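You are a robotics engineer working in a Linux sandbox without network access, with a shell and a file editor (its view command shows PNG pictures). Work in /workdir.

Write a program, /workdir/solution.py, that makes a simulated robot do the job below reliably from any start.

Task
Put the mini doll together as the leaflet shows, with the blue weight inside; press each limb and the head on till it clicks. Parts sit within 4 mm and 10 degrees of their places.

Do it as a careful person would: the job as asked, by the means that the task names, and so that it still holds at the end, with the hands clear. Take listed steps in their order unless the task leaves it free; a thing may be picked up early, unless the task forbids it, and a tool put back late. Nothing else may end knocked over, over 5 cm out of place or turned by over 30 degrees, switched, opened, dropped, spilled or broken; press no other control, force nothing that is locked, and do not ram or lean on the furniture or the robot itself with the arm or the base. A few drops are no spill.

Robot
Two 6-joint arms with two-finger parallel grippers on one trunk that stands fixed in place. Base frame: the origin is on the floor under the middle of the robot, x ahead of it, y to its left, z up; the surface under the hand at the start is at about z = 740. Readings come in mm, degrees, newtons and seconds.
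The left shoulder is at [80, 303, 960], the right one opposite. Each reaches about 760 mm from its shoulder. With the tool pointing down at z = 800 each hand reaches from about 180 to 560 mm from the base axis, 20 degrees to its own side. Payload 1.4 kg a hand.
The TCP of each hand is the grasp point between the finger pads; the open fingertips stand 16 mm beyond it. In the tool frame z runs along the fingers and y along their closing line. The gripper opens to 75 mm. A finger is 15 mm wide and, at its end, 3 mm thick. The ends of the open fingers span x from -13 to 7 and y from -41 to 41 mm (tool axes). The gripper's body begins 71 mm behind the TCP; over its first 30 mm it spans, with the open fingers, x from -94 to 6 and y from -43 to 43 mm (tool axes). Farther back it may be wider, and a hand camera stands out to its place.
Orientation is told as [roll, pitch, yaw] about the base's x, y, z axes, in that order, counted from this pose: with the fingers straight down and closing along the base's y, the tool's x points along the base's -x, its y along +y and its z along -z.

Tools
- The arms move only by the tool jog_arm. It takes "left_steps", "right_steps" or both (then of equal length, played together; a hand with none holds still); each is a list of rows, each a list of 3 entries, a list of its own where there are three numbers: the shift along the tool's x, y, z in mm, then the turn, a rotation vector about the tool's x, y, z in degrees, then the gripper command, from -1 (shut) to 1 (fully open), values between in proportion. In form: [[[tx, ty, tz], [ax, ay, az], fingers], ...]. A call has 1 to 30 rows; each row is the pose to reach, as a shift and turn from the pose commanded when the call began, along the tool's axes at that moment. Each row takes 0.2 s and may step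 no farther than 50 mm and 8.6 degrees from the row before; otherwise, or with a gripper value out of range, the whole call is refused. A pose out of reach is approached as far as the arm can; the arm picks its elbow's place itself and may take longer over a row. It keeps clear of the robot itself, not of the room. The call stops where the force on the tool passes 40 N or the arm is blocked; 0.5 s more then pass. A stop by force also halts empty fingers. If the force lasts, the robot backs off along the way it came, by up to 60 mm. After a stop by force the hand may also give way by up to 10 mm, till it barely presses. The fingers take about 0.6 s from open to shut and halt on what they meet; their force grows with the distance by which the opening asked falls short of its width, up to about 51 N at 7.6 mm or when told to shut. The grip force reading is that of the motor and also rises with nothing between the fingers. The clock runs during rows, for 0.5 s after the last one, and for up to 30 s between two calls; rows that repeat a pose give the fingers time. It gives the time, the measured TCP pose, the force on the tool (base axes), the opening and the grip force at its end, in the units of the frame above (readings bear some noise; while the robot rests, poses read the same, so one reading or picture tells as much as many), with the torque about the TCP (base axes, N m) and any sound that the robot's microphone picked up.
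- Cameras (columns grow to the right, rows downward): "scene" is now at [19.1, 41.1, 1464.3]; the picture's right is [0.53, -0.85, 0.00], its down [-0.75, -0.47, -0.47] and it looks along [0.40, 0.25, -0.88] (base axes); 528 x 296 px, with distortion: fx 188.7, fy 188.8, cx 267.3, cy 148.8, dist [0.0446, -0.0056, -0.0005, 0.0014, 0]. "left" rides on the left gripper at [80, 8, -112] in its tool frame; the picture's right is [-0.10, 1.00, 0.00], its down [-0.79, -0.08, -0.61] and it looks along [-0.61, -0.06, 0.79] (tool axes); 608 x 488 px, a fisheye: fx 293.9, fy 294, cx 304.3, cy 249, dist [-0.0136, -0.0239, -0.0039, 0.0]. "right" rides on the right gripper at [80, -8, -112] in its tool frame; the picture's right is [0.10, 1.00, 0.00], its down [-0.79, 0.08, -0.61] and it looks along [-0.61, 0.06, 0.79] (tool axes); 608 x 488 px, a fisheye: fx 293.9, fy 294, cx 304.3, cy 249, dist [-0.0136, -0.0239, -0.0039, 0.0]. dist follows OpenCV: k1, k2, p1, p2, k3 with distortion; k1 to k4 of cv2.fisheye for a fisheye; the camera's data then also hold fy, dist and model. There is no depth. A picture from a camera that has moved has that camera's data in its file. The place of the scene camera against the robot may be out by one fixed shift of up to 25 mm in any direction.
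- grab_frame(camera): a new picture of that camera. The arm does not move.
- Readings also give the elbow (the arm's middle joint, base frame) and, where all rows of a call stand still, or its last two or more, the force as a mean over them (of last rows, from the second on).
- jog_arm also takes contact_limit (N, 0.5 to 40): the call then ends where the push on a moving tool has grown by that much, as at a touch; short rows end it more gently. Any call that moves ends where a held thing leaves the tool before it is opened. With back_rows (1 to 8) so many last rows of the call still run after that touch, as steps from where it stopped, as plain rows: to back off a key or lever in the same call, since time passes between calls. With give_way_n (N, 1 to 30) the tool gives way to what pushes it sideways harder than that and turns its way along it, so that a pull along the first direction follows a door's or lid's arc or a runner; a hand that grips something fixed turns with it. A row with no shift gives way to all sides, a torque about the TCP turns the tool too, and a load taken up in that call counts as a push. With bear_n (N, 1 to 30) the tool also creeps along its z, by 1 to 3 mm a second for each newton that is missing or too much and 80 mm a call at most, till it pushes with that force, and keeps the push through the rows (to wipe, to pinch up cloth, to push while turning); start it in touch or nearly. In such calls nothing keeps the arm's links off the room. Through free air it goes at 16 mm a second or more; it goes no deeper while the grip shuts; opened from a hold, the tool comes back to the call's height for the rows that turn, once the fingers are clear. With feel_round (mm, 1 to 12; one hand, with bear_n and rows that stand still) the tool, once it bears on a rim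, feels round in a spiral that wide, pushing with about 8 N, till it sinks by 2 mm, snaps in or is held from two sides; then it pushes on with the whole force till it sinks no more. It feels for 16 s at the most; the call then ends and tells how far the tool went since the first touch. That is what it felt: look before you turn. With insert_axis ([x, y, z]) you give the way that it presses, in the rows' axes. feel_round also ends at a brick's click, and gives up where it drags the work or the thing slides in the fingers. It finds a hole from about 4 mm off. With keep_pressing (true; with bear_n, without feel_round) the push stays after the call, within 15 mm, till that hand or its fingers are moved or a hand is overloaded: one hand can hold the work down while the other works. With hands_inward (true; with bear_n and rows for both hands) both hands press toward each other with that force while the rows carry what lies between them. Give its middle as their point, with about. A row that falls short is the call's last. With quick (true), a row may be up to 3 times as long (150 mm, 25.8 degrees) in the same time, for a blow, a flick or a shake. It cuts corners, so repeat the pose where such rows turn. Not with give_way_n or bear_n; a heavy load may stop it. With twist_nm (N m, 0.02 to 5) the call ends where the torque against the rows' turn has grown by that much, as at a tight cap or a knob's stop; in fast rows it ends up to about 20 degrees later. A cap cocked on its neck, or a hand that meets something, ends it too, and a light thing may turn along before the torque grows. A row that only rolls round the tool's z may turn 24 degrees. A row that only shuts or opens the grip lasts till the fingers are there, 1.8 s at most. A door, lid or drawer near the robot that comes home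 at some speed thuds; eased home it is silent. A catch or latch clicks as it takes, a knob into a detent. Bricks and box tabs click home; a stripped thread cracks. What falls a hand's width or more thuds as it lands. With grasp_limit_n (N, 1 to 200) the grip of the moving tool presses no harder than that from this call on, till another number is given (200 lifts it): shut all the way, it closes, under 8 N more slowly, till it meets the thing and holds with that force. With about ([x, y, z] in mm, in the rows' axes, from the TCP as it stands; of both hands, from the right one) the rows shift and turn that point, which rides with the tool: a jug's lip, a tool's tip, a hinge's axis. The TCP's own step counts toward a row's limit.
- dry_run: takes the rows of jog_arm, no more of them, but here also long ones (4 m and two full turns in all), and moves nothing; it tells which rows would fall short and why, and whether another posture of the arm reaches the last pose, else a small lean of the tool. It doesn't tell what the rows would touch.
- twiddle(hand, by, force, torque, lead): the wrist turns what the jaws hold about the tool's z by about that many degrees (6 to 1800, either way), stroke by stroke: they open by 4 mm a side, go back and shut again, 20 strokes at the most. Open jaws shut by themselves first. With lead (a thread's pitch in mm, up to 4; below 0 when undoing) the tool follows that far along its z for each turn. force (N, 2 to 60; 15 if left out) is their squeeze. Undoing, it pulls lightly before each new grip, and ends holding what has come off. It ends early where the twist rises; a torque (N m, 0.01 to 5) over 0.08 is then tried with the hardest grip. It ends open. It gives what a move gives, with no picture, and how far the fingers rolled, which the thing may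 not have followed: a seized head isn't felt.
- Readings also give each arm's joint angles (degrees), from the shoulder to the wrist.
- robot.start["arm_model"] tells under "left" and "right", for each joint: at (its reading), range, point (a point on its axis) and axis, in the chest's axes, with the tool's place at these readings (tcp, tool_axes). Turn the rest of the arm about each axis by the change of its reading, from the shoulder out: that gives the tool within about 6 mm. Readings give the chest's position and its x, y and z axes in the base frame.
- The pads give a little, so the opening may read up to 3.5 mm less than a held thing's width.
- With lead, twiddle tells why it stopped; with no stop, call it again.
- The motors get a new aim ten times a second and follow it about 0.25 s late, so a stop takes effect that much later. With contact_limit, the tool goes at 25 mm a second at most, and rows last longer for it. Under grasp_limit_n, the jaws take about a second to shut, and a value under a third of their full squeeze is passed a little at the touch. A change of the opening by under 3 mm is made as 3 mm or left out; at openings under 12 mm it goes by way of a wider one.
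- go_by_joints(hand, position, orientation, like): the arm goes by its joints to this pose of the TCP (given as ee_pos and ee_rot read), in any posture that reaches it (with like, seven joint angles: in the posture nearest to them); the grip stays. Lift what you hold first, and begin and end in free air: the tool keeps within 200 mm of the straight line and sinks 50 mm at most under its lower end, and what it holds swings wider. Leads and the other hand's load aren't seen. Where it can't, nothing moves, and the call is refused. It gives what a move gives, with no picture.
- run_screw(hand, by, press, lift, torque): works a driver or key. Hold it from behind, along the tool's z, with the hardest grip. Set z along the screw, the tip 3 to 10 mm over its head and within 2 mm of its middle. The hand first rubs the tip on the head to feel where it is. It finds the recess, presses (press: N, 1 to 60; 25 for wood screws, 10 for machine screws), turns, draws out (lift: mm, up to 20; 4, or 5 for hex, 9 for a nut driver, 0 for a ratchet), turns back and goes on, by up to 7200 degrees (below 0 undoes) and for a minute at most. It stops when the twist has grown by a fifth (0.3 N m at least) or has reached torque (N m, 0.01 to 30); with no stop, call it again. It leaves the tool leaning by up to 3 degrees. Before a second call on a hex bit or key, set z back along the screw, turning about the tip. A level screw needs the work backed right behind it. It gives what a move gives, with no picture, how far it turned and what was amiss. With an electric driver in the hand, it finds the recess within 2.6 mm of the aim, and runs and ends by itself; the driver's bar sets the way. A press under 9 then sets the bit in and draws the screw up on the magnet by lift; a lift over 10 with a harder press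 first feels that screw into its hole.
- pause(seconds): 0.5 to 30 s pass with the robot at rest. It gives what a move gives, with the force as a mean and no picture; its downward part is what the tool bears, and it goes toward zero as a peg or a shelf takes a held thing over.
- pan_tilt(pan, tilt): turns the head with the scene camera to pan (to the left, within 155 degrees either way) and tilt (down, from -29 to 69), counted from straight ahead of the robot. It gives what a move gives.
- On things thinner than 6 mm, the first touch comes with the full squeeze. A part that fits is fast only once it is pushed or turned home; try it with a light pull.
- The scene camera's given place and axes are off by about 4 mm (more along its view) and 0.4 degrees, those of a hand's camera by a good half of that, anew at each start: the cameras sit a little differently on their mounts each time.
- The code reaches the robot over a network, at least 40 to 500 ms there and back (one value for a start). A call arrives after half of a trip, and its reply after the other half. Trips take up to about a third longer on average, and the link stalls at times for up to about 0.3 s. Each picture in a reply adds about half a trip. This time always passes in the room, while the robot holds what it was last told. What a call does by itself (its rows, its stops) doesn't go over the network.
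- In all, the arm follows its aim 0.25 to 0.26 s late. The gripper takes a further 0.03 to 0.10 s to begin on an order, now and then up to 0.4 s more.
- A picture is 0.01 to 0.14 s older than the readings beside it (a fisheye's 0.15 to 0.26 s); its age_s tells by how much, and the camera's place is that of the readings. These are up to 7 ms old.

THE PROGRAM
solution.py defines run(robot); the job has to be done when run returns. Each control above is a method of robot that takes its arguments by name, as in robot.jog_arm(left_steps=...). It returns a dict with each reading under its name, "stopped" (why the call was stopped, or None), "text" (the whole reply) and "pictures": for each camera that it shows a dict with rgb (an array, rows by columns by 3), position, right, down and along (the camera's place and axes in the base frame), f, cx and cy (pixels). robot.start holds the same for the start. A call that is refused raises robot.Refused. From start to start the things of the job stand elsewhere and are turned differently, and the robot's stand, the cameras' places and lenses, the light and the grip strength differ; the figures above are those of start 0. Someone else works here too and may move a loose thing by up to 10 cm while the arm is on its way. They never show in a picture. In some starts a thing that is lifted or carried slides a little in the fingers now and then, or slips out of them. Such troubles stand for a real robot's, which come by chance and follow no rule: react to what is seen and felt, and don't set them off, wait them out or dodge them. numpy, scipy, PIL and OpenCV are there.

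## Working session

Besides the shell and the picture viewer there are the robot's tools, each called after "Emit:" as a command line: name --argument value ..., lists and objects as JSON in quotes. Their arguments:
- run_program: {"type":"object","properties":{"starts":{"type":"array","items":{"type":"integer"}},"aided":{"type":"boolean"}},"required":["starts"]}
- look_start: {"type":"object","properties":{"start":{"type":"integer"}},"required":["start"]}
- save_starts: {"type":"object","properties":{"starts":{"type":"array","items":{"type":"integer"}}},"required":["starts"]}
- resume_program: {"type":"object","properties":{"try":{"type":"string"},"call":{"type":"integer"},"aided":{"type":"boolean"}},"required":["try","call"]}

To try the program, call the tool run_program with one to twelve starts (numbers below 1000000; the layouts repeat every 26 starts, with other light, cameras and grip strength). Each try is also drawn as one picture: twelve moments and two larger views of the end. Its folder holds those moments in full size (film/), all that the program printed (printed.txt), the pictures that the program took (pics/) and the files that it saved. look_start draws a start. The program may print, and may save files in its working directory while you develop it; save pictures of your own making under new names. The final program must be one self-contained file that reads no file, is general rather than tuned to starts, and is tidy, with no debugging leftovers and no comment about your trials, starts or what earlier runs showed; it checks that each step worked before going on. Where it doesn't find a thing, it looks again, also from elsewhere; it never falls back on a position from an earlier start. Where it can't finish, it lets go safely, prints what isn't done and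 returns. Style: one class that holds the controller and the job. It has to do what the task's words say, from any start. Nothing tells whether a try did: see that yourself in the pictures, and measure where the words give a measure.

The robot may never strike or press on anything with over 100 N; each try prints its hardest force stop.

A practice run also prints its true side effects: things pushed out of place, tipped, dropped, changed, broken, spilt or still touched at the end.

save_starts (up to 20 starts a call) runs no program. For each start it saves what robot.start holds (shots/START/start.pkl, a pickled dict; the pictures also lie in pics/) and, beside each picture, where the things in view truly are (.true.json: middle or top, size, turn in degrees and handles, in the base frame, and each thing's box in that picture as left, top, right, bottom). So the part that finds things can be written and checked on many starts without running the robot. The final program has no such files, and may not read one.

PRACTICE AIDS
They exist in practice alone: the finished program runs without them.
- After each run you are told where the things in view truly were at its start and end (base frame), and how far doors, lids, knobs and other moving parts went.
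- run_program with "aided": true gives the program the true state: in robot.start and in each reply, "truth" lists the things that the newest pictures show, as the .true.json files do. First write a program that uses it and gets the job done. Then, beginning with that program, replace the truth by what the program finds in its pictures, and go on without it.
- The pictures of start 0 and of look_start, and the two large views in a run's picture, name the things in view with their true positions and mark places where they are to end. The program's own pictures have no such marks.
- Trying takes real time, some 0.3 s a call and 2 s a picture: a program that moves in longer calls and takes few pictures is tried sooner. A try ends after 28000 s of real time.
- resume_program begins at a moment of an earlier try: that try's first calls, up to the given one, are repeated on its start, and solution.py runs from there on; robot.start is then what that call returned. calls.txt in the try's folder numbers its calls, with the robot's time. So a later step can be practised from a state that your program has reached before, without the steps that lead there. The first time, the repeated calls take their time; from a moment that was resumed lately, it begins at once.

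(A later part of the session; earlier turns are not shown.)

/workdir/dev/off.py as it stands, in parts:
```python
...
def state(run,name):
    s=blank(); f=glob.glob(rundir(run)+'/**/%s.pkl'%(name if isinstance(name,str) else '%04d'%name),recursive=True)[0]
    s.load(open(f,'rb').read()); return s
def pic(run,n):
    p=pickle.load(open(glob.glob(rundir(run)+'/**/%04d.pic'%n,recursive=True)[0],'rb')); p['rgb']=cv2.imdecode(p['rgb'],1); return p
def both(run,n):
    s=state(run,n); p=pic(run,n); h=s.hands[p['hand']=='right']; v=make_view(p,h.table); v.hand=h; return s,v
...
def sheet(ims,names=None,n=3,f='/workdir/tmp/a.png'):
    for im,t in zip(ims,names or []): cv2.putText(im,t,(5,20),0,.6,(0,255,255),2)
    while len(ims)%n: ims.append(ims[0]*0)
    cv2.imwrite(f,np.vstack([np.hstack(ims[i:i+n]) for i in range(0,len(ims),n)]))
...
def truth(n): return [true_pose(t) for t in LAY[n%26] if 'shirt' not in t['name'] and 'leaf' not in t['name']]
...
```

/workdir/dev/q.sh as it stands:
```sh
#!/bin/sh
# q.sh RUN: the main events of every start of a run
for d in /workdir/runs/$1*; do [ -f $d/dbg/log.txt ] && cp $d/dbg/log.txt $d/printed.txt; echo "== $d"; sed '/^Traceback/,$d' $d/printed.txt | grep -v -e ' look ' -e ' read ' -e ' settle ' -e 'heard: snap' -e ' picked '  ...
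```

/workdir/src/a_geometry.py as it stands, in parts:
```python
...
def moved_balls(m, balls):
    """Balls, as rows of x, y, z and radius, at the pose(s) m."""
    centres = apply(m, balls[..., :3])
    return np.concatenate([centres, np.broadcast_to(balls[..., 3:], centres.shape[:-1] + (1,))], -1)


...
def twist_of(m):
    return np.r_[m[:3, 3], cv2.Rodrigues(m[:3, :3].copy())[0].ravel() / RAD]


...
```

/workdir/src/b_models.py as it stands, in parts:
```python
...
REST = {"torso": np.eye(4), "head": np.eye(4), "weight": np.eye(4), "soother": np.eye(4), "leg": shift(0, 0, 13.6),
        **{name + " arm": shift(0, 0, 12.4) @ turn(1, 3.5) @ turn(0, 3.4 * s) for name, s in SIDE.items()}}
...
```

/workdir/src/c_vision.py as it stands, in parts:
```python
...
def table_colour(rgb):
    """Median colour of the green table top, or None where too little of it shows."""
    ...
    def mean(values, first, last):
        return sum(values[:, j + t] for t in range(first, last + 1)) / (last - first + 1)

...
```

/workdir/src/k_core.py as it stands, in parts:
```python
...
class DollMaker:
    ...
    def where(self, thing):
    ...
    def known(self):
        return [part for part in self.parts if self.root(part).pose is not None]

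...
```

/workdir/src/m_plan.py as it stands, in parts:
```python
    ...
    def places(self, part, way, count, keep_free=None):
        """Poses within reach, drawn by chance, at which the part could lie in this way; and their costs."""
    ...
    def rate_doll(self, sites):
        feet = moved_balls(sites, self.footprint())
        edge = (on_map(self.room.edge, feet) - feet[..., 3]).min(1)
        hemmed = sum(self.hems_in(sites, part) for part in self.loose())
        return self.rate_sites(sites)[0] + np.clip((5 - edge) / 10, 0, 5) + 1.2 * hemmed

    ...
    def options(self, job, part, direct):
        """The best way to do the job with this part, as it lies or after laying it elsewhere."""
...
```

Emit:
run_program --starts '[208,209,210,211,212,213,214,215,216,217,218,219]'

```text
start 208: the program ran to its end; ended at 1038 s after 630 calls; force stops 0; side effects: none; picture: runs/063_start208/film.png
truly, at the start (base frame, mm): mini doll torso middle [356.0, 137.0, 788.0], turned 31.0 degrees; body weight middle [318.0, 423.0, 781.0], turned 127.0 degrees; mini doll leg middle [373.0, 279.0, 758.0], turned -21.0 degrees; mini doll leg middle [387.0, -19.0, 758.0], turned 19.0 degrees; mini doll arm middle [528.0, 319.0, 750.0], turned -172.0 degrees; mini doll arm middle [573.0, 56.0, 750.0], turned -159.0 degrees; mini doll head middle [477.0, 162.0, 774.0], turned -143.0 degrees; magnetic soother middle [275.0, 152.0, 748.0], turned -89.0 degrees
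truly, at the end (base frame, mm): mini doll torso middle [464.0, -116.0, 788.0], turned -67.0 degrees; mini doll leg middle [418.0, -169.0, 760.0], turned -62.0 degrees; mini doll leg middle [394.0, -111.0, 760.0], turned -107.0 degrees; mini doll arm middle [421.0, -84.0, 810.0], turned -143.0 degrees; mini doll arm middle [456.0, -169.0, 809.0], turned -171.0 degrees; mini doll head middle [462.0, -117.0, 862.0], turned -68.0 degrees; magnetic soother middle [424.0, -132.0, 846.0], turned -68.0 degrees; pink baby t-shirt middle [484.0, -450.0, 742.0], its own corners (two of the hem, then the upper outer ends) [[317.0, -603.0, 742.0], [288.0, -335.0, 745.0], [549.0, -232.0, 743.0], [593.0, -648.0, 743.0]], the middle of its top edge [643.0, -433.0, 742.0], 100% lying open
 | The doll is put together.

start 209: the program ran to its end; ended at 1419 s after 722 calls; force stops 0; side effects: none; picture: runs/063_start209/film.png
truly, at the start (base frame, mm): mini doll torso middle [461.0, 117.0, 788.0], turned 145.0 degrees; body weight middle [426.0, 59.0, 781.0], turned 68.0 degrees; mini doll leg middle [330.0, 115.0, 758.0], turned 80.0 degrees; mini doll leg middle [597.0, -57.0, 758.0], turned 70.0 degrees; mini doll arm middle [459.0, 245.0, 750.0], turned -102.0 degrees; mini doll arm middle [511.0, 25.0, 750.0], turned -137.0 degrees; mini doll head middle [654.0, -128.0, 774.0], turned -146.0 degrees; magnetic soother middle [606.0, 50.0, 748.0], turned 26.0 degrees; leaflet middle [707.0, 320.0, 873.0], turned -51.0 degrees
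truly, at the end (base frame, mm): mini doll torso middle [459.0, 150.0, 788.0], turned -85.0 degrees; mini doll leg middle [399.0, 114.0, 760.0], turned -66.0 degrees; mini doll leg middle [394.0, 177.0, 760.0], turned -113.0 degrees; mini doll arm middle [427.0, 194.0, 809.0], turned -162.0 degrees; mini doll arm middle [434.0, 103.0, 810.0], turned 171.0 degrees; mini doll head middle [456.0, 150.0, 862.0], turned -85.0 degrees; magnetic soother middle [416.0, 147.0, 846.0], turned -86.0 degrees
the leg has moved | The doll is put together.

start 210: the program ran to its end; ended at 1075 s after 688 calls; force stops 0; side effects: none; picture: runs/063_start210/film.png
truly, at the start (base frame, mm): mini doll torso middle [526.0, 49.0, 788.0], turned 124.0 degrees; body weight middle [664.0, 341.0, 781.0], turned -163.0 degrees; mini doll leg middle [545.0, 288.0, 758.0], turned 10.0 degrees; mini doll leg middle [515.0, -74.0, 758.0], turned 2.0 degrees; mini doll arm middle [631.0, 152.0, 750.0], turned -179.0 degrees; mini doll arm middle [620.0, -112.0, 750.0], turned -172.0 degrees; mini doll head middle [510.0, -201.0, 774.0], turned 9.0 degrees; magnetic soother middle [411.0, 131.0, 748.0], turned 29.0 degrees; pink baby t-shirt middle [583.0, -550.0, 742.0], its own corners (two of the hem, then the upper outer ends) [[416.0, -703.0, 742.0], [388.0, -435.0, 745.0], [649.0, -333.0, 743.0], [693.0, -749.0, 743.0]], the middle of its top edge [743.0, -533.0, 742.0], 100% lying open
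truly, at the end (base frame, mm): mini doll torso middle [494.0, 106.0, 788.0], turned -95.0 degrees; mini doll leg middle [434.0, 143.0, 760.0], turned 69.0 degrees; mini doll leg middle [429.0, 81.0, 760.0], turned -179.0 degrees; mini doll arm middle [470.0, 154.0, 809.0], turned -171.0 degrees; mini doll arm middle [462.0, 63.0, 810.0], turned 161.0 degrees; mini doll head middle [491.0, 106.0, 862.0], turned -95.0 degrees; magnetic soother middle [451.0, 110.0, 846.0], turned 85.0 degrees; pink baby t-shirt middle [583.0, -550.0, 742.0], its own corners (two of the hem, then the upper outer ends) [[416.0, -703.0, 742.0], [388.0, -435.0, 745.0], [649.0, -333.0, 743.0], [693.0, -749.0, 743.0]], the middle of its top edge [743.0, -533.0, 742.0], 100% lying open
 | The doll is put together.

start 211: the program ran to its end; ended at 6465 s after 3855 calls; force stops 0; side effects: none; picture: runs/063_start211/film.png
truly, at the start (base frame, mm): mini doll torso middle [467.0, 197.0, 788.0], turned -101.0 degrees; body weight middle [239.0, 188.0, 781.0], turned -147.0 degrees; mini doll leg middle [301.0, 143.0, 758.0], turned 9.0 degrees; mini doll leg middle [267.0, -153.0, 758.0], turned 36.0 degrees; mini doll arm middle [372.0, 1.0, 750.0], turned -176.0 degrees; mini doll arm middle [441.0, -109.0, 750.0], turned 179.0 degrees; mini doll head middle [383.0, -374.0, 774.0], turned -130.0 degrees; magnetic soother middle [274.0, -285.0, 748.0], turned 61.0 degrees; pink baby t-shirt middle [433.0, -650.0, 742.0], its own corners (two of the hem, then the upper outer ends) [[266.0, -803.0, 742.0], [238.0, -535.0, 745.0], [499.0, -433.0, 743.0], [542.0, -849.0, 743.0]], the middle of its top edge [593.0, -633.0, 742.0], 100% lying open; leaflet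 middle [652.0, 34.0, 873.0], turned -100.0 degrees
truly, at the end (base frame, mm): mini doll torso middle [458.0, 193.0, 788.0], turned 0.0 degrees; body weight middle [458.0, 194.0, 805.0], turned -149.0 degrees; mini doll leg middle [301.0, 143.0, 758.0], turned 9.0 degrees; mini doll leg middle [267.0, -153.0, 758.0], turned 36.0 degrees; mini doll arm middle [372.0, 1.0, 750.0], turned -176.0 degrees; mini doll arm middle [441.0, -109.0, 750.0], turned 179.0 degrees; mini doll head middle [383.0, -374.0, 774.0], turned -130.0 degrees; magnetic soother middle [274.0, -285.0, 748.0], turned 61.0 degrees; pink baby t-shirt middle [433.0, -650.0, 742.0], its own corners (two of the hem, then the upper outer ends) [[266.0, -803.0, 742.0], [238.0, -535.0, 745.0], [499.0, -433.0, 743.0], [542.0, -849.0, 743.0]], the middle of its top edge [593.0, -633.0, 742.0], 100% lying open
no free way for the right hand; no free way for the right hand | Not fitted: leg, leg, left arm, right arm, head, soother

start 212: the program ran to its end; ended at 1098 s after 677 calls; force stops 0; side effects: none; picture: runs/063_start212/film.png
truly, at the start (base frame, mm): mini doll torso middle [396.0, 417.0, 788.0], turned 50.0 degrees; body weight middle [649.0, 274.0, 781.0], turned 123.0 degrees; mini doll leg middle [377.0, 256.0, 758.0], turned 36.0 degrees; mini doll leg middle [425.0, -18.0, 758.0], turned 35.0 degrees; mini doll arm middle [516.0, 342.0, 750.0], turned -176.0 degrees; mini doll arm middle [632.0, 107.0, 750.0], turned 159.0 degrees; mini doll head middle [517.0, 125.0, 774.0], turned 57.0 degrees; magnetic soother middle [583.0, 32.0, 748.0], turned 74.0 degrees; pink baby t-shirt middle [534.0, -450.0, 742.0], its own corners (two of the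 hem, then the upper outer ends) [[367.0, -603.0, 742.0], [338.0, -335.0, 745.0], [599.0, -232.0, 743.0], [643.0, -648.0, 743.0]], the middle of its top edge [693.0, -433.0, 742.0], 100% lying open
truly, at the end (base frame, mm): mini doll torso middle [492.0, -104.0, 788.0], turned -82.0 degrees; mini doll leg middle [425.0, -82.0, 760.0], turned 104.0 degrees; mini doll leg middle [434.0, -144.0, 760.0], turned -68.0 degrees; mini doll arm middle [457.0, -62.0, 810.0], turned -158.0 degrees; mini doll arm middle [470.0, -153.0, 810.0], turned 174.0 degrees; mini doll head middle [489.0, -104.0, 862.0], turned -83.0 degrees; magnetic soother middle [449.0, -109.0, 846.0], turned 97.0 degrees; pink baby t-shirt middle [534.0, -450.0, 742.0], its own corners (two of the hem, then the upper outer ends) [[367.0, -603.0, 742.0], [338.0, -335.0, 745.0], [599.0, -232.0, 743.0], [643.0, -648.0, 743.0]], the middle of its top edge [693.0, -433.0, 742.0], 100% lying open
the torso is not where it was | The doll is put together.

start 213: the program ran to its end; ended at 1472 s after 774 calls; force stops 0; side effects: none; picture: runs/063_start213/film.png
truly, at the start (base frame, mm): mini doll torso middle [438.0, 81.0, 788.0], turned 97.0 degrees; body weight middle [536.0, 220.0, 781.0], turned 90.0 degrees; mini doll leg middle [306.0, 114.0, 758.0], turned 82.0 degrees; mini doll leg middle [467.0, -34.0, 758.0], turned 24.0 degrees; mini doll arm middle [360.0, 236.0, 750.0], turned -128.0 degrees; mini doll arm middle [650.0, 68.0, 750.0], turned -170.0 degrees; mini doll head middle [705.0, -42.0, 774.0], turned 91.0 degrees; magnetic soother middle [655.0, -134.0, 748.0], turned -170.0 degrees
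truly, at the end (base frame, mm): mini doll torso middle [462.0, 98.0, 788.0], turned -96.0 degrees; mini doll leg middle [396.0, 73.0, 760.0], turned 115.0 degrees; mini doll leg middle [402.0, 136.0, 760.0], turned 69.0 degrees; mini doll arm middle [438.0, 147.0, 809.0], turned -172.0 degrees; mini doll arm middle [429.0, 56.0, 810.0], turned 160.0 degrees; mini doll head middle [459.0, 99.0, 862.0], turned -95.0 degrees; magnetic soother middle [419.0, 102.0, 846.0], turned -97.0 degrees
 | The doll is put together.

start 214: the program ran to its end; ended at 1202 s after 620 calls; force stops 0; side effects: none; picture: runs/063_start214/film.png
truly, at the start (base frame, mm): mini doll torso middle [329.0, 128.0, 788.0], turned -139.0 degrees; body weight middle [442.0, 182.0, 781.0], turned 114.0 degrees; mini doll leg middle [433.0, 126.0, 758.0], turned -11.0 degrees; mini doll leg middle [321.0, 38.0, 758.0], turned -23.0 degrees; mini doll arm middle [577.0, 182.0, 750.0], turned -153.0 degrees; mini doll arm middle [562.0, -45.0, 750.0], turned 148.0 degrees; mini doll head middle [493.0, -136.0, 774.0], turned -100.0 degrees; magnetic soother middle [499.0, 34.0, 748.0], turned 77.0 degrees
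truly, at the end (base frame, mm): mini doll torso middle [450.0, -57.0, 788.0], turned -79.0 degrees; mini doll leg middle [394.0, -100.0, 760.0], turned -63.0 degrees; mini doll leg middle [382.0, -39.0, 760.0], turned -112.0 degrees; mini doll arm middle [413.0, -18.0, 809.0], turned -155.0 degrees; mini doll arm middle [431.0, -108.0, 810.0], turned 177.0 degrees; mini doll head middle [447.0, -58.0, 862.0], turned -78.0 degrees; magnetic soother middle [407.0, -66.0, 846.0], turned 102.0 degrees; pink baby t-shirt middle [483.0, -500.0, 742.0], its own corners (two of the hem, then the upper outer ends) [[316.0, -653.0, 742.0], [288.0, -385.0, 745.0], [549.0, -283.0, 743.0], [593.0, -699.0, 743.0]], the middle of its top edge [643.0, -483.0, 742.0], 100% lying open
the leg has moved; the left hand was stopped | The doll is put together.

start 215: the program ran to its end; ended at 1218 s after 709 calls; force stops 0; side effects: none; picture: runs/063_start215/film.png
truly, at the start (base frame, mm): mini doll torso middle [534.0, 263.0, 788.0], turned 5.0 degrees; body weight middle [709.0, 36.0, 781.0], turned -56.0 degrees; mini doll leg middle [474.0, 166.0, 758.0], turned -1.0 degrees; mini doll leg middle [496.0, -18.0, 758.0], turned -1.0 degrees; mini doll arm middle [630.0, 239.0, 750.0], turned 154.0 degrees; mini doll arm middle [700.0, -58.0, 750.0], turned -148.0 degrees; mini doll head middle [681.0, -245.0, 774.0], turned -63.0 degrees; magnetic soother middle [608.0, -69.0, 748.0], turned 106.0 degrees; pink baby t-shirt middle [633.0, -550.0, 742.0], its own corners (two of the hem, then the upper outer ends) [[466.0, -703.0, 742.0], [438.0, -435.0, 745.0], [699.0, -333.0, 743.0], [743.0, -749.0, 743.0]], the middle of its top edge [793.0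, -533.0, 742.0], 100% lying open
truly, at the end (base frame, mm): mini doll torso middle [542.0, 66.0, 788.0], turned -85.0 degrees; mini doll leg middle [477.0, 92.0, 760.0], turned 91.0 degrees; mini doll leg middle [482.0, 30.0, 760.0], turned 126.0 degrees; mini doll arm middle [510.0, 110.0, 809.0], turned -161.0 degrees; mini doll arm middle [518.0, 18.0, 810.0], turned 171.0 degrees; mini doll head middle [539.0, 66.0, 862.0], turned -85.0 degrees; magnetic soother middle [499.0, 63.0, 846.0], turned 95.0 degrees
 | The doll is put together.

start 216: the program ran to its end; ended at 1181 s after 675 calls; force stops 0; side effects: none; picture: runs/063_start216/film.png
truly, at the start (base frame, mm): mini doll torso middle [381.0, 165.0, 788.0], turned 102.0 degrees; body weight middle [510.0, 328.0, 781.0], turned 147.0 degrees; mini doll leg middle [485.0, 267.0, 758.0], turned 17.0 degrees; mini doll leg middle [504.0, 48.0, 758.0], turned -4.0 degrees; mini doll arm middle [603.0, 143.0, 750.0], turned -167.0 degrees; mini doll arm middle [632.0, 32.0, 750.0], turned 161.0 degrees; mini doll head middle [645.0, -178.0, 774.0], turned -25.0 degrees; magnetic soother middle [421.0, 62.0, 748.0], turned -82.0 degrees
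truly, at the end (base frame, mm): mini doll torso middle [503.0, 153.0, 788.0], turned -95.0 degrees; mini doll leg middle [443.0, 190.0, 760.0], turned -120.0 degrees; mini doll leg middle [438.0, 127.0, 760.0], turned 108.0 degrees; mini doll arm middle [479.0, 201.0, 809.0], turned -171.0 degrees; mini doll arm middle [471.0, 110.0, 810.0], turned 161.0 degrees; mini doll head middle [500.0, 154.0, 862.0], turned -95.0 degrees; magnetic soother middle [460.0, 157.0, 846.0], turned -95.0 degrees; pink baby t-shirt middle [583.0, -500.0, 742.0], its own corners (two of the hem, then the upper outer ends) [[416.0, -653.0, 742.0], [388.0, -385.0, 745.0], [649.0, -283.0, 743.0], [693.0, -699.0, 743.0]], the middle of its top edge [743.0, -483.0, 742.0], 100% lying open
no room to set the left arm down | The doll is put together.

start 217: the program ran to its end; ended at 1146 s after 701 calls; force stops 0; side effects: none; picture: runs/063_start217/film.png
truly, at the start (base frame, mm): mini doll torso middle [519.0, -178.0, 788.0], turned -174.0 degrees; body weight middle [483.0, -23.0, 781.0], turned 114.0 degrees; mini doll leg middle [531.0, 257.0, 758.0], turned 31.0 degrees; mini doll leg middle [616.0, -183.0, 758.0], turned 41.0 degrees; mini doll arm middle [539.0, 170.0, 750.0], turned -145.0 degrees; mini doll arm middle [626.0, -83.0, 750.0], turned -168.0 degrees; mini doll head middle [600.0, -282.0, 774.0], turned -57.0 degrees; magnetic soother middle [631.0, 80.0, 748.0], turned -54.0 degrees
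truly, at the end (base frame, mm): mini doll torso middle [541.0, 35.0, 788.0], turned -87.0 degrees; mini doll leg middle [477.0, 64.0, 760.0], turned 77.0 degrees; mini doll leg middle [480.0, 1.0, 760.0], turned 116.0 degrees; mini doll arm middle [511.0, 80.0, 810.0], turned -164.0 degrees; mini doll arm middle [515.0, -12.0, 810.0], turned 169.0 degrees; mini doll head middle [539.0, 35.0, 862.0], turned -87.0 degrees; magnetic soother middle [498.0, 33.0, 846.0], turned 93.0 degrees
the soother slipped out | The doll is put together.

start 218: the program ran to its end; ended at 1381 s after 760 calls; force stops 0; side effects: none; picture: runs/063_start218/film.png
truly, at the start (base frame, mm): mini doll torso middle [464.0, 153.0, 788.0], turned -141.0 degrees; body weight middle [543.0, 154.0, 781.0], turned -44.0 degrees; mini doll leg middle [435.0, 289.0, 758.0], turned 23.0 degrees; mini doll leg middle [455.0, -4.0, 758.0], turned 14.0 degrees; mini doll arm middle [668.0, 327.0, 750.0], turned -144.0 degrees; mini doll arm middle [552.0, 3.0, 750.0], turned 165.0 degrees; mini doll head middle [646.0, 204.0, 774.0], turned 57.0 degrees; magnetic soother middle [607.0, -91.0, 748.0], turned 166.0 degrees; pink baby t-shirt middle [583.0, -450.0, 742.0], its own corners (two of the hem, then the upper outer ends) [[416.0, -603.0, 742.0], [388.0, -335.0, 745.0], [649.0, -233.0, 743.0], [693.0, -649.0, 743.0]], the middle of its top edge [743.0, -433.0, 742.0], 100% lying open
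truly, at the end (base frame, mm): mini doll torso middle [501.0, -102.0, 788.0], turned -104.0 degrees; mini doll leg middle [447.0, -57.0, 760.0], turned 60.0 degrees; mini doll leg middle [432.0, -118.0, 760.0], turned -95.0 degrees; mini doll arm middle [484.0, -51.0, 809.0], turned -180.0 degrees; mini doll arm middle [463.0, -140.0, 810.0], turned 152.0 degrees; mini doll head middle [498.0, -101.0, 862.0], turned -103.0 degrees; magnetic soother middle [459.0, -92.0, 846.0], turned -103.0 degrees; pink baby t-shirt middle [583.0, -450.0, 742.0], its own corners (two of the hem, then the upper outer ends) [[416.0, -603.0, 742.0], [388.0, -335.0, 745.0], [649.0, -233.0, 743.0], [693.0, -649.0, 743.0]], the middle of its top edge [743.0, -433.0, 742.0], 100% lying open
the head has moved | The doll is put together.

start 219: the program ran to its end; ended at 1091 s after 662 calls; force stops 0; side effects: none; picture: runs/063_start219/film.png
truly, at the start (base frame, mm): mini doll torso middle [414.0, 358.0, 788.0], turned 106.0 degrees; body weight middle [448.0, 95.0, 781.0], turned -175.0 degrees; mini doll leg middle [540.0, 321.0, 758.0], turned -21.0 degrees; mini doll leg middle [381.0, -40.0, 758.0], turned 43.0 degrees; mini doll arm middle [476.0, 163.0, 750.0], turned -156.0 degrees; mini doll arm middle [615.0, 56.0, 750.0], turned -167.0 degrees; mini doll head middle [553.0, -160.0, 774.0], turned -105.0 degrees; magnetic soother middle [350.0, 115.0, 748.0], turned 76.0 degrees
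truly, at the end (base frame, mm): mini doll torso middle [451.0, -94.0, 788.0], turned -66.0 degrees; mini doll leg middle [406.0, -148.0, 760.0], turned -53.0 degrees; mini doll leg middle [381.0, -90.0, 760.0], turned -91.0 degrees; mini doll arm middle [407.0, -63.0, 810.0], turned -142.0 degrees; mini doll arm middle [444.0, -147.0, 810.0], turned -170.0 degrees; mini doll head middle [449.0, -95.0, 862.0], turned -68.0 degrees; magnetic soother middle [411.0, -109.0, 846.0], turned 112.0 degrees; pink baby t-shirt middle [534.0, -500.0, 742.0], its own corners (two of the hem, then the upper outer ends) [[367.0, -653.0, 742.0], [338.0, -385.0, 745.0], [599.0, -282.0, 743.0], [643.0, -698.0, 743.0]], the middle of its top edge [693.0, -483.0, 742.0], 100% lying open
 | The doll is put together.
```

```bash
cd /workdir/dev; ./q.sh 063_start211 | cut -c1-3500; echo; sed -n 1,60p ../runs/063_start211/dbg/log.txt | cut -c1-150
```

```text
== /workdir/runs/063_start211
#63 PICK left torso tilt 24;#78 PUT [ 419 193 740 -0 0 -136 ];#95 PICK left weight tilt 16;#131 PICK left torso tilt 24;#147 PUT [423 197 740 -0 0 -32];#184 PUT [426 196 740 -0 0 -41];#215 PUT [409 196 740 -0 -0 -30];#244 PUT [ 454 195 740 -0 -0 -150];#278 PUT [452 194 740 -0 -0 -98];#309 PUT [ 431 194 740 0 -0 -119];#343 PUT [424 195 740 0 0 -59];#374 PUT [450 196 740 -0 -0 -88];#409 PUT [ 458 194 740 0 0 -138];#441 PUT [ 457 198 740 0 0 -146];#473 PUT [ 478 196 740 -0 -0 -125];#505 PUT [ 473 194 740 0 0 -147];#539 PUT [464 194 740 0 0 -93];#573 PUT [ 447 194 740 0 0 -140];#607 PUT [440 196 740 0 -0 -87 ];#644 PUT [ 434 193 740 0 -0 -102];#679 PUT [ 465 205 740 -0 0 -100];#710 PUT [ 443 200 740 -0 -0 -133];#747 PUT [443 198 740 -0 0 -85];#781 PUT [ 452 196 740 -0 -0 -119 ];#816 PUT [423 194 740 -0 -0 -42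];#849 PUT [418 194 740 -0 -0 -99];#887 PUT [ 420 192 740 0 0 -130];#917 PUT [418 194 740 -0 0 -94];#952 PUT [436 195 740 -0 -0 -63];#984 PUT [ 443 200 740 0 0 -109];#1014 PUT [ 446 198 740 -0 0 -121];#1048 PUT [ 459 196 740 0 -0 -113];#1079 PUT [ 463 196 740 -0 -0 -139 ];#1114 PUT [ 469 195 740 0 0 -108];#1148 PUT [ 462 194 740 0 0 -115];#1182 PUT [448 194 740 -0 0 -89];#1217 PUT [446 195 740 0 0 -93];#1248 PUT [440 196 740 0 -0 -59];#1276 PUT [443 195 740 -0 0 -94];#1311 PUT [427 199 740 0 -0 -96];#1347 PUT [ 430 197 740 0 0 -102];#1381 PUT [ 432 194 740 -0 -0 -106];#1414 PUT [ 463 195 740 -0 -0 -148];#1449 PUT [ 464 195 740 0 -0 -113];#1482 PUT [456 199 740 -0 -0 -97];#1518 PUT [427 153 740 -0 0 158];#1551 PUT [ 440 195 740 -0 -0 -152];#1583 PUT [ 456 195 740 -0 -0 -124];#1617 PUT [441 196 740 -0 -0 -96];#1656 PUT [441 199 740 -0 -0 -90];#1692 PUT [458 198 740 -0 -0 -94];#1727 PUT [ 462 194 740 0 0 -144];#1760 PUT [444 195 740 0 0 -89];#1795 PUT [448 195 740 0 -0 -73];#1823 PUT [ 450 194 740 0 -0 -107];#1857 PUT [ 455 194 740 0 0 -117];#1893 PUT [432 196 740 -0 -0 -70];#1922 PUT [431 195 740 -0 0 -53];#1952 PUT [ 433 198 740 -0 0 -114];#1986 PUT [430 196 740 0 0 -93];#2019 PUT [417 194 740 -0 0 -86];#2054 PUT [ 442 174 740 -0 0 -165];#2090 PUT [439 194 740 -0 -0 -98 ];#2123 PUT [435 195 740 0 0 -93];#2159 PUT [ 441 198 740 0 -0 -107];#2191 PUT [442 201 740 -0 0 -99];#2223 PUT [ 425 193 740 -0 -0 -110];#2253 PUT [424 193 740 -0 -0 -97 ];#2284 PUT [ 426 195 740 -0 -0 -129];#2318 PUT [424 197 740 0 0 -69];#2351 PUT [ 416 195 740 0 0 -102];#2383 PUT [422 196 740 -0 0 -36];#2415 PUT [ 448 197 740 -0 -0 -100];#2447 PUT [438 203 740 0 0 -61];#2478 PUT [443 197 740 -0 -0 -94];#2513 PUT [444 195 740 -0 0 -94];#2543 PUT [ 432 194 740 -0 0 -115];#2575 PUT [ 425 193 740 0 0 -102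];#2608 PUT [ 428 194 740 0 0 -110];#2636 PUT [ 438 200 740 -0 0 -120];#2672 PUT [443 201 740 0 0 -95 ];#2708 PUT [439 198 740 -0 0 -86];#2740 PUT [442 196 740 0 -0 -71];#2772 PUT [ 445 197 740 -0 0 -120];#2807 PUT [450 197 740 0 0 -88];#2842 PUT [450 197 740 0 0 -93];#2873 PUT [447 160 740 0 0 179];#2905 PUT [ 424 196 740 0 -0 -127];#2938 PUT [425 193 740 -0 -0 -27 ];#2971 PUT [424 193 740 -0 0 -80];#3005 PUT [ 420 196 740 0 -0 -110];#3037 PUT [448 195 740 -0 0 -74];#3069 PUT [ 454 195 740 -0 0 -110 ];#3107 PUT [ 424 196 740 0 0 -107];#3137 PUT [ 434 197 740 0 0 -113];#3168 PUT [451 197 740 -0 0 -97];#3204 PUT [424 197 740 -0 -0 -85];#3235 PUT [ 418 197 740 0 -0 -129];#3266 PUT [416 194 740 -0 0 -26];#3296 PUT [418 196 740 0 -0 -67];#3334 PUT [415 197 740 0 -0 -44];#3366 PUT [417 195 740 -0 0 -84 ];#3401 PUT [418 196 740 0 -0 -44 ];#3432 PUT [422 197 740 0 -0 -85];#3466 

#9 look left True 
#11 FOUND head [ 393. -409.  740.   -0.   -0.  140.] merit 0.92
#11 FOUND right arm [386. -28. 752.  -6.  -0.  95.] merit 0.87
#11 FOUND torso [466. 190. 740.   0.   0. 168.] merit 0.83
#11 FOUND weight [237. 187. 740.  -0.   0.  -1.] merit 0.81
#11 FOUND left arm [455. -96. 752.   5.   0. -90.] merit 0.79
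#11 FOUND leg [ 338.  141.  754.   -1.   -0. -180.] merit 0.91
#11 FOUND leg [ 293. -140.  754.    0.    0. -153.] merit 0.83
#11 look left True torso:0.86/278/0 head:0.94/34/0 weigh:0.82/90/1 leg:0.97/151/0 leg:0.87/73/0 lefta:0.87/107/0 right:0.92/110/1
#14 FOUND soother [ 261. -293.  740.   -0.   -0.    0.] merit 0.88
#14 look left True torso:0.92/338/0 leg:0.99/130/0 leg:0.97/143/0 lefta:0.89/131/0 right:0.97/136/0 sooth:0.96/31/0
#17 look left True lefta:0.89/148/6
#20 look left True torso:0.91/357/0
#24 FORGET soother
#24 look right True head:0.96/140/1
#27 look right True head:0.96/159/0 leg:0.95/148/0 lefta:0.95/114/1 right:0.88/122/0
#30 look right True weigh:0.84/103/1 leg:0.95/137/0 lefta:0.93/128/0 right:0.89/151/3
#33 look right True torso:0.78/304/4
#36 look right True lefta:0.93/135/0
#41 look right True head:0.95/131/2 leg:0.92/123/3
#44 look right True head:0.95/124/0 leg:0.95/110/0
#48 look left True torso:0.87/355/0 weigh:0.92/146/0 leg:0.97/215/0 lefta:0.89/188/0 right:0.93/202/0
#52 look right True head:0.97/85/0
Setback: no free way for the right hand
#52 RECOVER [('search', 1666), ('overlook', 1642), ('visit', 1635), ('travel', 1547), ('route', 1542)]
Setback: no free way for the right hand
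#54 RECOVER [('search', 1666), ('overlook', 1642), ('visit', 1635), ('travel', 1547), ('route', 1542)]
#58 look right True head:0.96/141/0 leg:0.95/139/1 lefta:0.98/74/0 right:0.88/120/0
#63 FOUND soother [ 274. -286.  740.   -0.    0.    0.] merit 0.87
#63 look left True head:0.97/125/0 sooth:0.95/45/0
#63 PICK left torso at [465.34 198.52 740.     0.22   0.19 168.92] tilt 24
#67 look left True torso:0.82/664/0 weigh:0.90/169/2 leg:0.94/214/2 lefta:0.86/122/0 right:0.93/145/0
#69 look left True torso:0.83/769/7 weigh:0.90/184/0 leg:0.91/238/0 lefta:0.82/122/0 right:0.90/127/0
#72 look left True torso:0.82/715/0 weigh:0.92/192/0 leg:0.88/225/0 lefta:0.85/90/0 right:0.95/50/0
#74 look left True torso:0.76/565/1 weigh:0.91/196/0 leg:0.86/190/0 !lefta:0.88/18/0 right:0.94/40/0
#77 look left True torso:0.74/422/0 weigh:0.89/197/0 leg:0.87/249/0
#78 picked 49.3 [-0.46 -0.48  2.24 -0.22  0.18 -0.22]
#78 PUT [ 419.95  193.04  740.     -0.      0.   -136.9 ]
#80 look left True torso:0.85/437/0 leg:0.95/344/2 leg:0.91/153/0 lefta:0.87/48/0 right:0.86/171/1
#83 look left True torso:0.82/439/0 leg:0.91/362/1 leg:0.88/158/0 lefta:0.85/39/0 right:0.88/170/1
#93 look left True torso:0.85/581/0 leg:0.90/335/0 leg:0.85/156/1 right:0.85/120/0
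#95 look left True torso:0.86/675/0 leg:0.97/285/0 leg:0.89/149/0 lefta:0.87/46/0 right:0.90/159/0
#95 put [-0.7   0.72  0.92  0.14 -0.21 -0.38]
#95 JOB weight
#95 PICK left weight at [236.89 188.48 740.3   -0.12   0.09  -1.7 ] tilt 16
#98 look left True torso:0.83/447/0 weigh:0.73/165/0 leg:0.95/184/0 right:0.95/106/0
#101 look left True torso:0.82/478/0 weigh:0.78/215/0 leg:0.81/167/0 lefta:0.95/82/0 right:0.92/104/0
#103 look left True torso:0.84/488/0 weigh:0.77/244/0 leg:0.96/126/0 lefta:0.94/38/0 right:0.93/102/0
#106 look left True torso:0.83/506/0 weigh:0.75/256/0 leg:0.93/100/0 right:0.92/105/0
#112 look left True torso:0.83/495/2 weigh:0.63/191/0 leg:0.95/119/0 right:0.93/39/0
#114 picked 20.7 [-0.79 -0.82  1.46 -0.8   0.53 -0.95]
#118 look left True torso:0.86/389/0 weigh:0.95/190/0 leg:0.89/195/1 lefta:0.90/92/0 !right:0.95/24/0
#119 look left True torso:0.87/390/0 weigh:0.96/190/0 leg:0.89/195/0 lefta:0.91/92/0 !right:0.96/24/0
#121 look left True torso:0.84/386/0 weigh:0.97/192/0 leg:0.90/203/0 lefta:0.92/88/0
#121 read [-1.62  0.06 95.37] seen [-1.42 -0.01 94.97  0.42  0.48  0.34] F [-0.6  0.   0.1]
#124 look left True torso:0.78/407/0 weigh:0.95/192/0 leg:0.95/208/0 lefta:0.90/83/0
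#124 read [-0.24 -0.03 73.21] seen [-0.16  0.38 73.48  0.02  0.22  0.38] F [-0.2 -1.3  0.3]
#126 look left True torso:0.70/416/0 weigh:0.98/142/0 leg:0.94/216/0 lefta:0.92/82/0
#126 read [ 0.99  0.32 64.58] seen [ 0.46  0.93 64.62  0.32  0.1   0.34] F [-0.3 -0.2  0.5]
#129 look left True torso:0.66/551/0 weigh:0.96/77/0 leg:0.95/235/0 right:0.92/156/0
```

View /workdir/runs/063_start211/film.png

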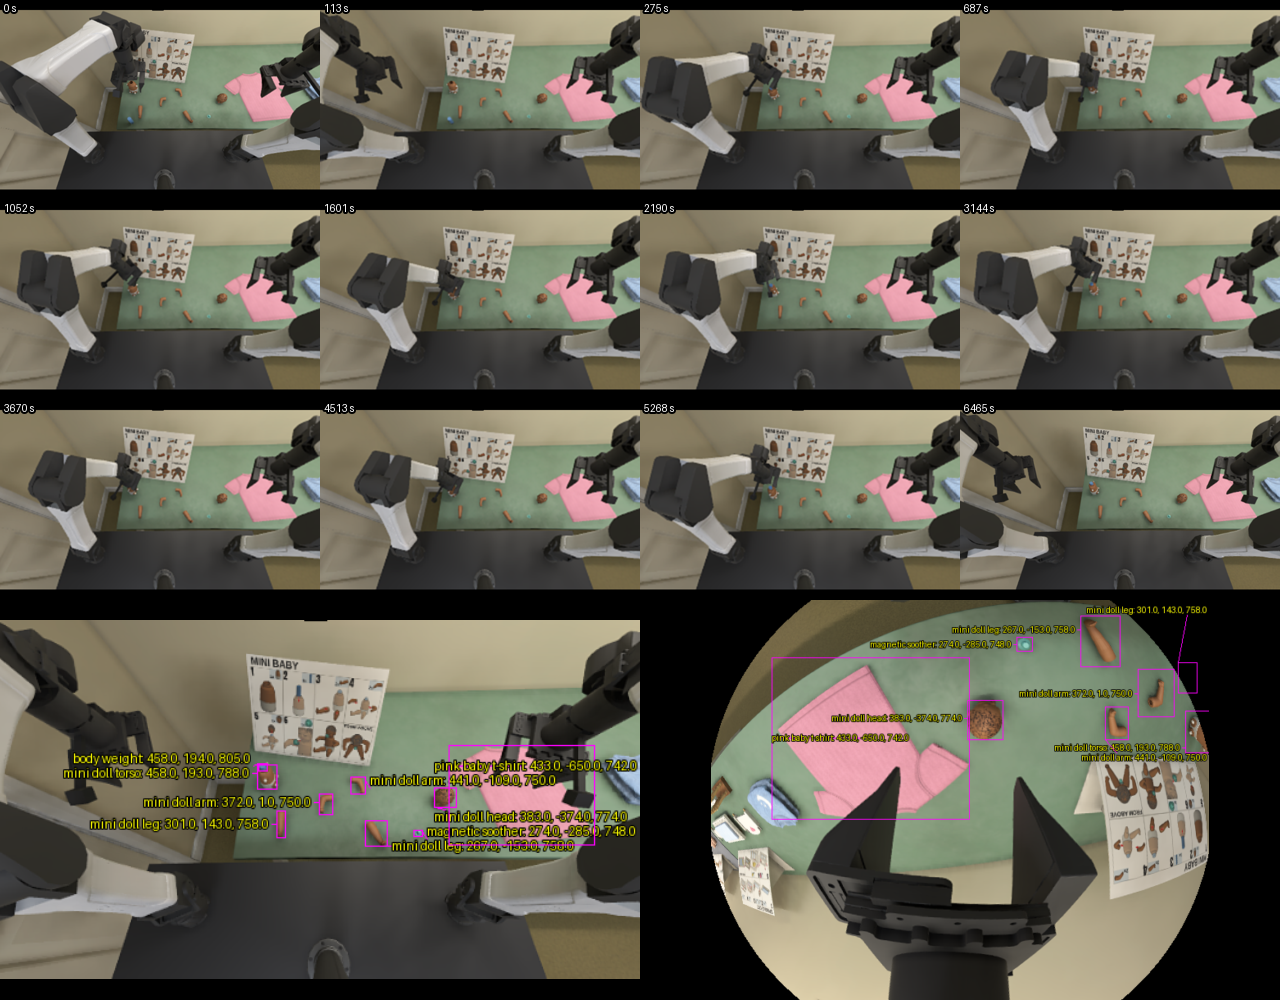

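```bash
cd /workdir/dev; export OMP_NUM_THREADS=1 OPENBLAS_NUM_THREADS=1; cat w2.py; ls ../runs/063_start211/dbg/P*.pkl | head -5; python3 - <<'E'
from off import *
print([(k,P[:2,3].round()) for k,P in truth(3)])
s=state('063_start211','P0131')
print([h.offsets for h in s.hands])
print([(p.kind,s.where(p)[:2,3].round()) for p in s.known()])
s.depth=0
for job in s.jobs[:2]:
  for part in s.parts[3:5]:
    for d in (True,False):
        o=s.options(job,part,d); print(job.kind,d,o.cost)
sites,cost=(x[:1500] for x in s.places(s.torso,REST['torso'],7000))
c=s.rate_doll(sites); print(len(sites))
for k in np.argsort(c+cost)[:10]: print(twist_of(sites[k]).round(),c[k],cost[k])
r=s.room
im=cv2.resize(np.dstack([(r.tall<0)*155,(r.edge>0)*60+r.flat*30,r.flat*(r.edge<=0)*100]).astype(np.uint8)[10:95,25:145],None,fx=8,fy=8,interpolation=0)
for p in s.known():
    for x,y,z,q in moved_balls(s.where(p),p.model.balls): cv2.circle(im,(int((y+655)*.8),int((x+5)*.8)),int(q*.8),(120,160,255),-1)
for P in sites: cv2.circle(im,(int((P[1,3]+655)*.8),int((P[0,3]+5)*.8)),1,(255,255,255),-1)
cv2.imwrite('/workdir/tmp/a.png',im[::-1,::-1])
E
```

```text
from fake import *
import gc
def go(run,name):
    t=state(run,name); s=Fake.__new__(Fake); s.__dict__.update(t.__dict__); s.log=[]; s.film=[]; s.calls=s.looks=0; s.setbacks=0; t0=time.time()
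    try:
        for i in range(12):
            if not s.jobs: break
            plan=s.prepare()
            if plan: s.assemble(plan)
    except Setback as e: s.log.append('SETBACK %s'%e)
    print(run,name,'%.0fs'%(time.time()-t0),len(s.jobs),' '.join(s.log),flush=True)
if __name__=='__main__':
  for a in sys.argv[1:]: go(*a.split(':')); gc.collect()
../runs/063_start211/dbg/P0063.pkl
../runs/063_start211/dbg/P0095.pkl
../runs/063_start211/dbg/P0131.pkl
../runs/063_start211/dbg/P0164.pkl
../runs/063_start211/dbg/P0199.pkl
[('torso', array([467., 197.])), ('weight', array([239., 188.])), ('leg', array([341., 145.])), ('leg', array([ 302., -133.])), ('right arm', array([394., -20.])), ('left arm', array([461., -87.])), ('head', array([ 385., -375.])), ('soother', array([ 274., -285.]))]
[array([0.4 , 0.03, 0.44, 1.12, 1.86, 0.25]), array([ 0.65,  0.27, -0.57, -0.74,  0.16, -0.26])]
[('torso', array([422., 193.])), ('head', array([ 386., -375.])), ('weight', array([422., 192.])), ('leg', array([340., 145.])), ('leg', array([ 302., -134.])), ('left arm', array([461., -86.])), ('right arm', array([393., -18.])), ('soother', array([ 274., -285.]))]
leg True inf
leg False inf
leg True inf
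leg False inf
leg True inf
leg False inf
leg True inf
leg False inf
1500
[ 465.  198.  740.    0.    0. -152.] 17.5 0.024860049052753075
[436. 206. 740.   0.   0. -50.] 17.5 0.06106874903065736
[ 481.  206.  740.    0.    0. -146.] 17.5 0.0655236288671294
[455. 210. 740.   0.   0. -75.] 17.5 0.08269289214095976
[ 432.  209.  740.    0.    0. -129.] 17.5 0.08439851499829701
[475. 199. 740.   0.   0. -95.] 17.62626481918742 0.0015783925605853623
[437. 229. 740.   0.   0. -51.] 17.5 0.21786848481826687
[382. 236. 740.   0.   0. -85.] 17.5 0.25188070951270486
[377. 215. 740.   0.   0. -88.] 17.5 0.25802555580655573
[341. 223. 740.   0.   0. -64.] 17.5 0.35254128696510956
```

View /workdir/tmp/a.png

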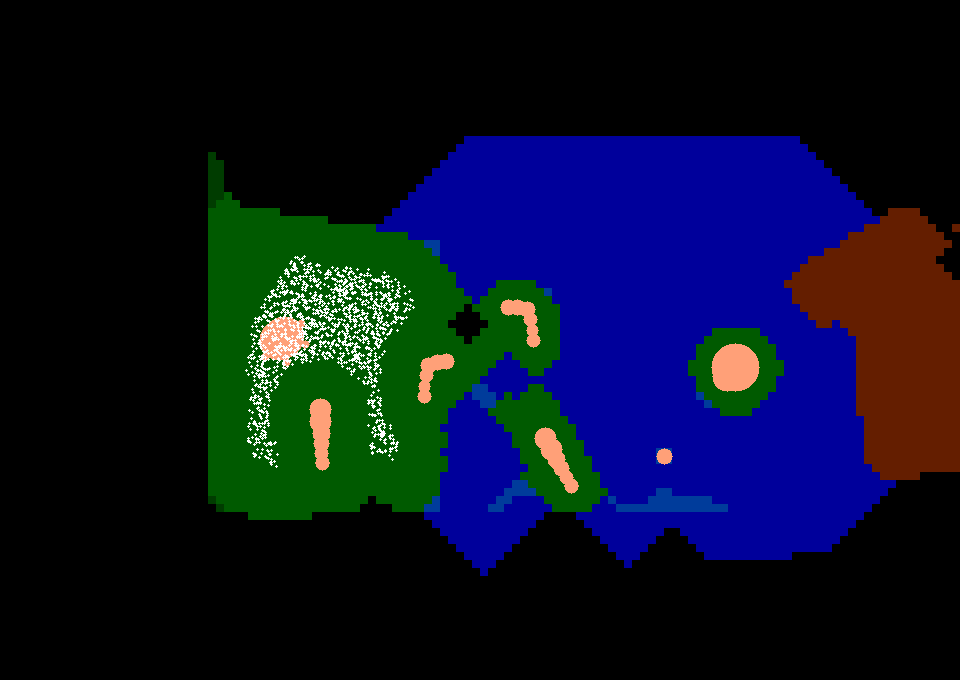

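```bash
cd /workdir/dev; export OMP_NUM_THREADS=1 OPENBLAS_NUM_THREADS=1; python3 - <<'E'
from off import *
ims=[];names=[]
for n in (14,24,27,30,33,36):
    s,v=both('063_start211',n); print(n,v.hand.name,v.hand.table,table_colour(v.rgb))
    ims.append(np.vstack([cv2.resize(v.rgb[...,::-1],(400,320)),cv2.resize((np.dstack([v.dark,v.green,v.ground])*255).astype(np.uint8),(400,320))])); names.append(str(n))
sheet(ims,names,n=3)
E
```

```text
14 left [101.75 116.56  95.03] [108.19 124.   100.91]Traceback (most recent call last):
  File "<stdin>", line 4, in <module>
  File "/workdir/dev/off.py", line 18, in both
    s=state(run,n); p=pic(run,n); h=s.hands[p['hand']=='right']; v=make_view(p,h.table); v.hand=h; return s,v
                                                                   ~~~~~~~~~^^^^^^^^^^^
  File "all", line 465, in make_view
TypeError: 'NoneType' object is not subscriptable
```

View /workdir/tmp/a.png

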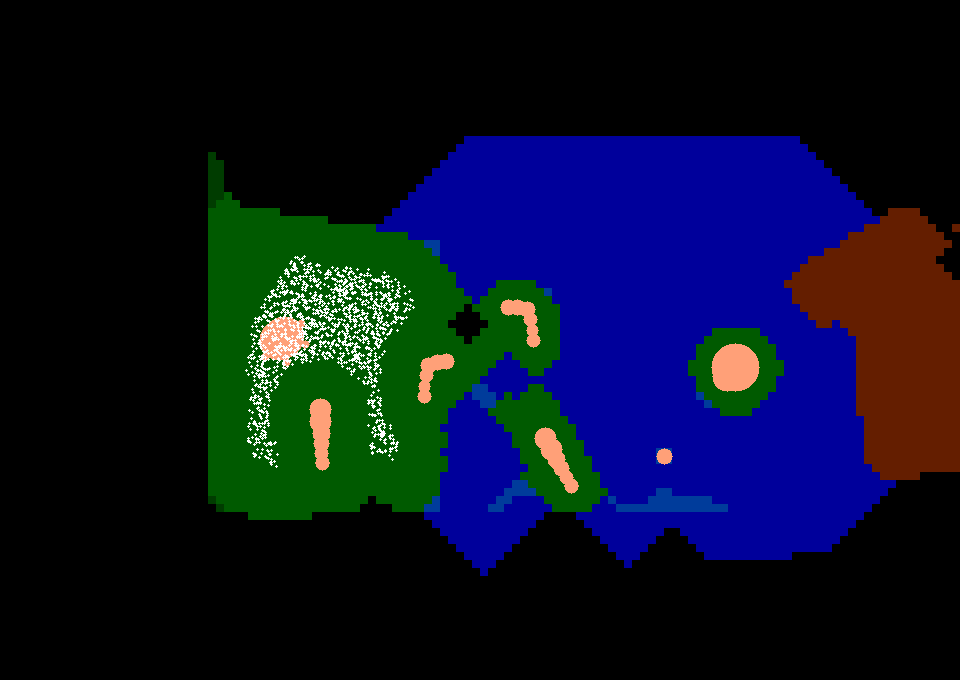

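```bash
cd /workdir/dev; export OMP_NUM_THREADS=1 OPENBLAS_NUM_THREADS=1; python3 - <<'E'
from off import *
ims=[];names=[]
for n in (14,24,27,30,33,36):
    p=pic('063_start211',n); print(n,p['hand'],table_colour(p['rgb']), np.median(p['rgb'][120:200,250:350].reshape(-1,3),0))
    ims.append(cv2.resize(p['rgb'][...,::-1],(400,320))); names.append(str(n))
sheet(ims,names,n=3)
import glob
# table colours in all logged runs
out=[]
for d in sorted(glob.glob('/workdir/runs/0[2-6]*')):
    f=sorted(glob.glob(d+'/dbg/P*.pkl'))
    if not f: continue
    try: st=pickle.loads(pickle.loads(open(f[0],'rb').read())[1])
    except Exception as e: continue
    for h in st['hands']:
        if h.table is not None: out.append((d.split('start')[-1],h.name[0],*(h.table/h.table[1])[[0,2]].round(3),round(h.table[1])))
o=sorted({x[:2]:x for x in out}.values(),key=lambda x:-x[2]); print(len(o)); print(*[ '%s%s %.3f %.3f %d'%x for x in o[:12]+o[-5:]],sep='; ')
o.sort(key=lambda x:-x[3]); print(*[ '%s%s %.3f %.3f %d'%x for x in o[:8]+o[-5:]],sep='; ')
a=np.array([x[2:] for x in o]); print(a.mean(0),a.std(0),a.min(0),a.max(0),np.corrcoef(a.T))
E
```

```text
14 left [108.19 124.   100.91] [112. 129. 104.]
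24 right None [253. 152. 153.]
27 right None [153. 151. 115.]
30 right None [121. 120.  90.]
33 right None [177. 148. 129.]
36 right None [134. 134.  99.]
87
150l 0.948 0.756 140; 118l 0.945 0.770 126; 212l 0.945 0.775 124; 114r 0.942 0.775 161; 24r 0.941 0.785 143; 148r 0.941 0.774 146; 208r 0.938 0.764 115; 148l 0.932 0.804 145; 24l 0.930 0.773 145; 118r 0.930 0.787 128; 114l 0.929 0.789 146; 113l 0.928 0.785 140; 2l 0.836 0.899 128; 133l 0.830 0.876 156; 5r 0.829 0.792 133; 127r 0.829 0.838 122; 4l 0.820 0.874 174
2l 0.836 0.899 128; 133l 0.830 0.876 156; 4l 0.820 0.874 174; 214r 0.886 0.869 134; 133r 0.852 0.866 157; 215r 0.863 0.861 189; 1l 0.847 0.858 181; 2r 0.848 0.856 148; 143l 0.890 0.752 135; 145l 0.890 0.740 118; 143r 0.924 0.737 144; 145r 0.904 0.732 143; 217l 0.869 0.724 130
[  0.89   0.8  143.53] [ 0.03  0.04 18.88] [ 0.82  0.72 93.  ] [  0.95   0.9  189.  ] [[ 1.   -0.65 -0.19]
 [-0.65  1.    0.39]
 [-0.19  0.39  1.  ]]
```

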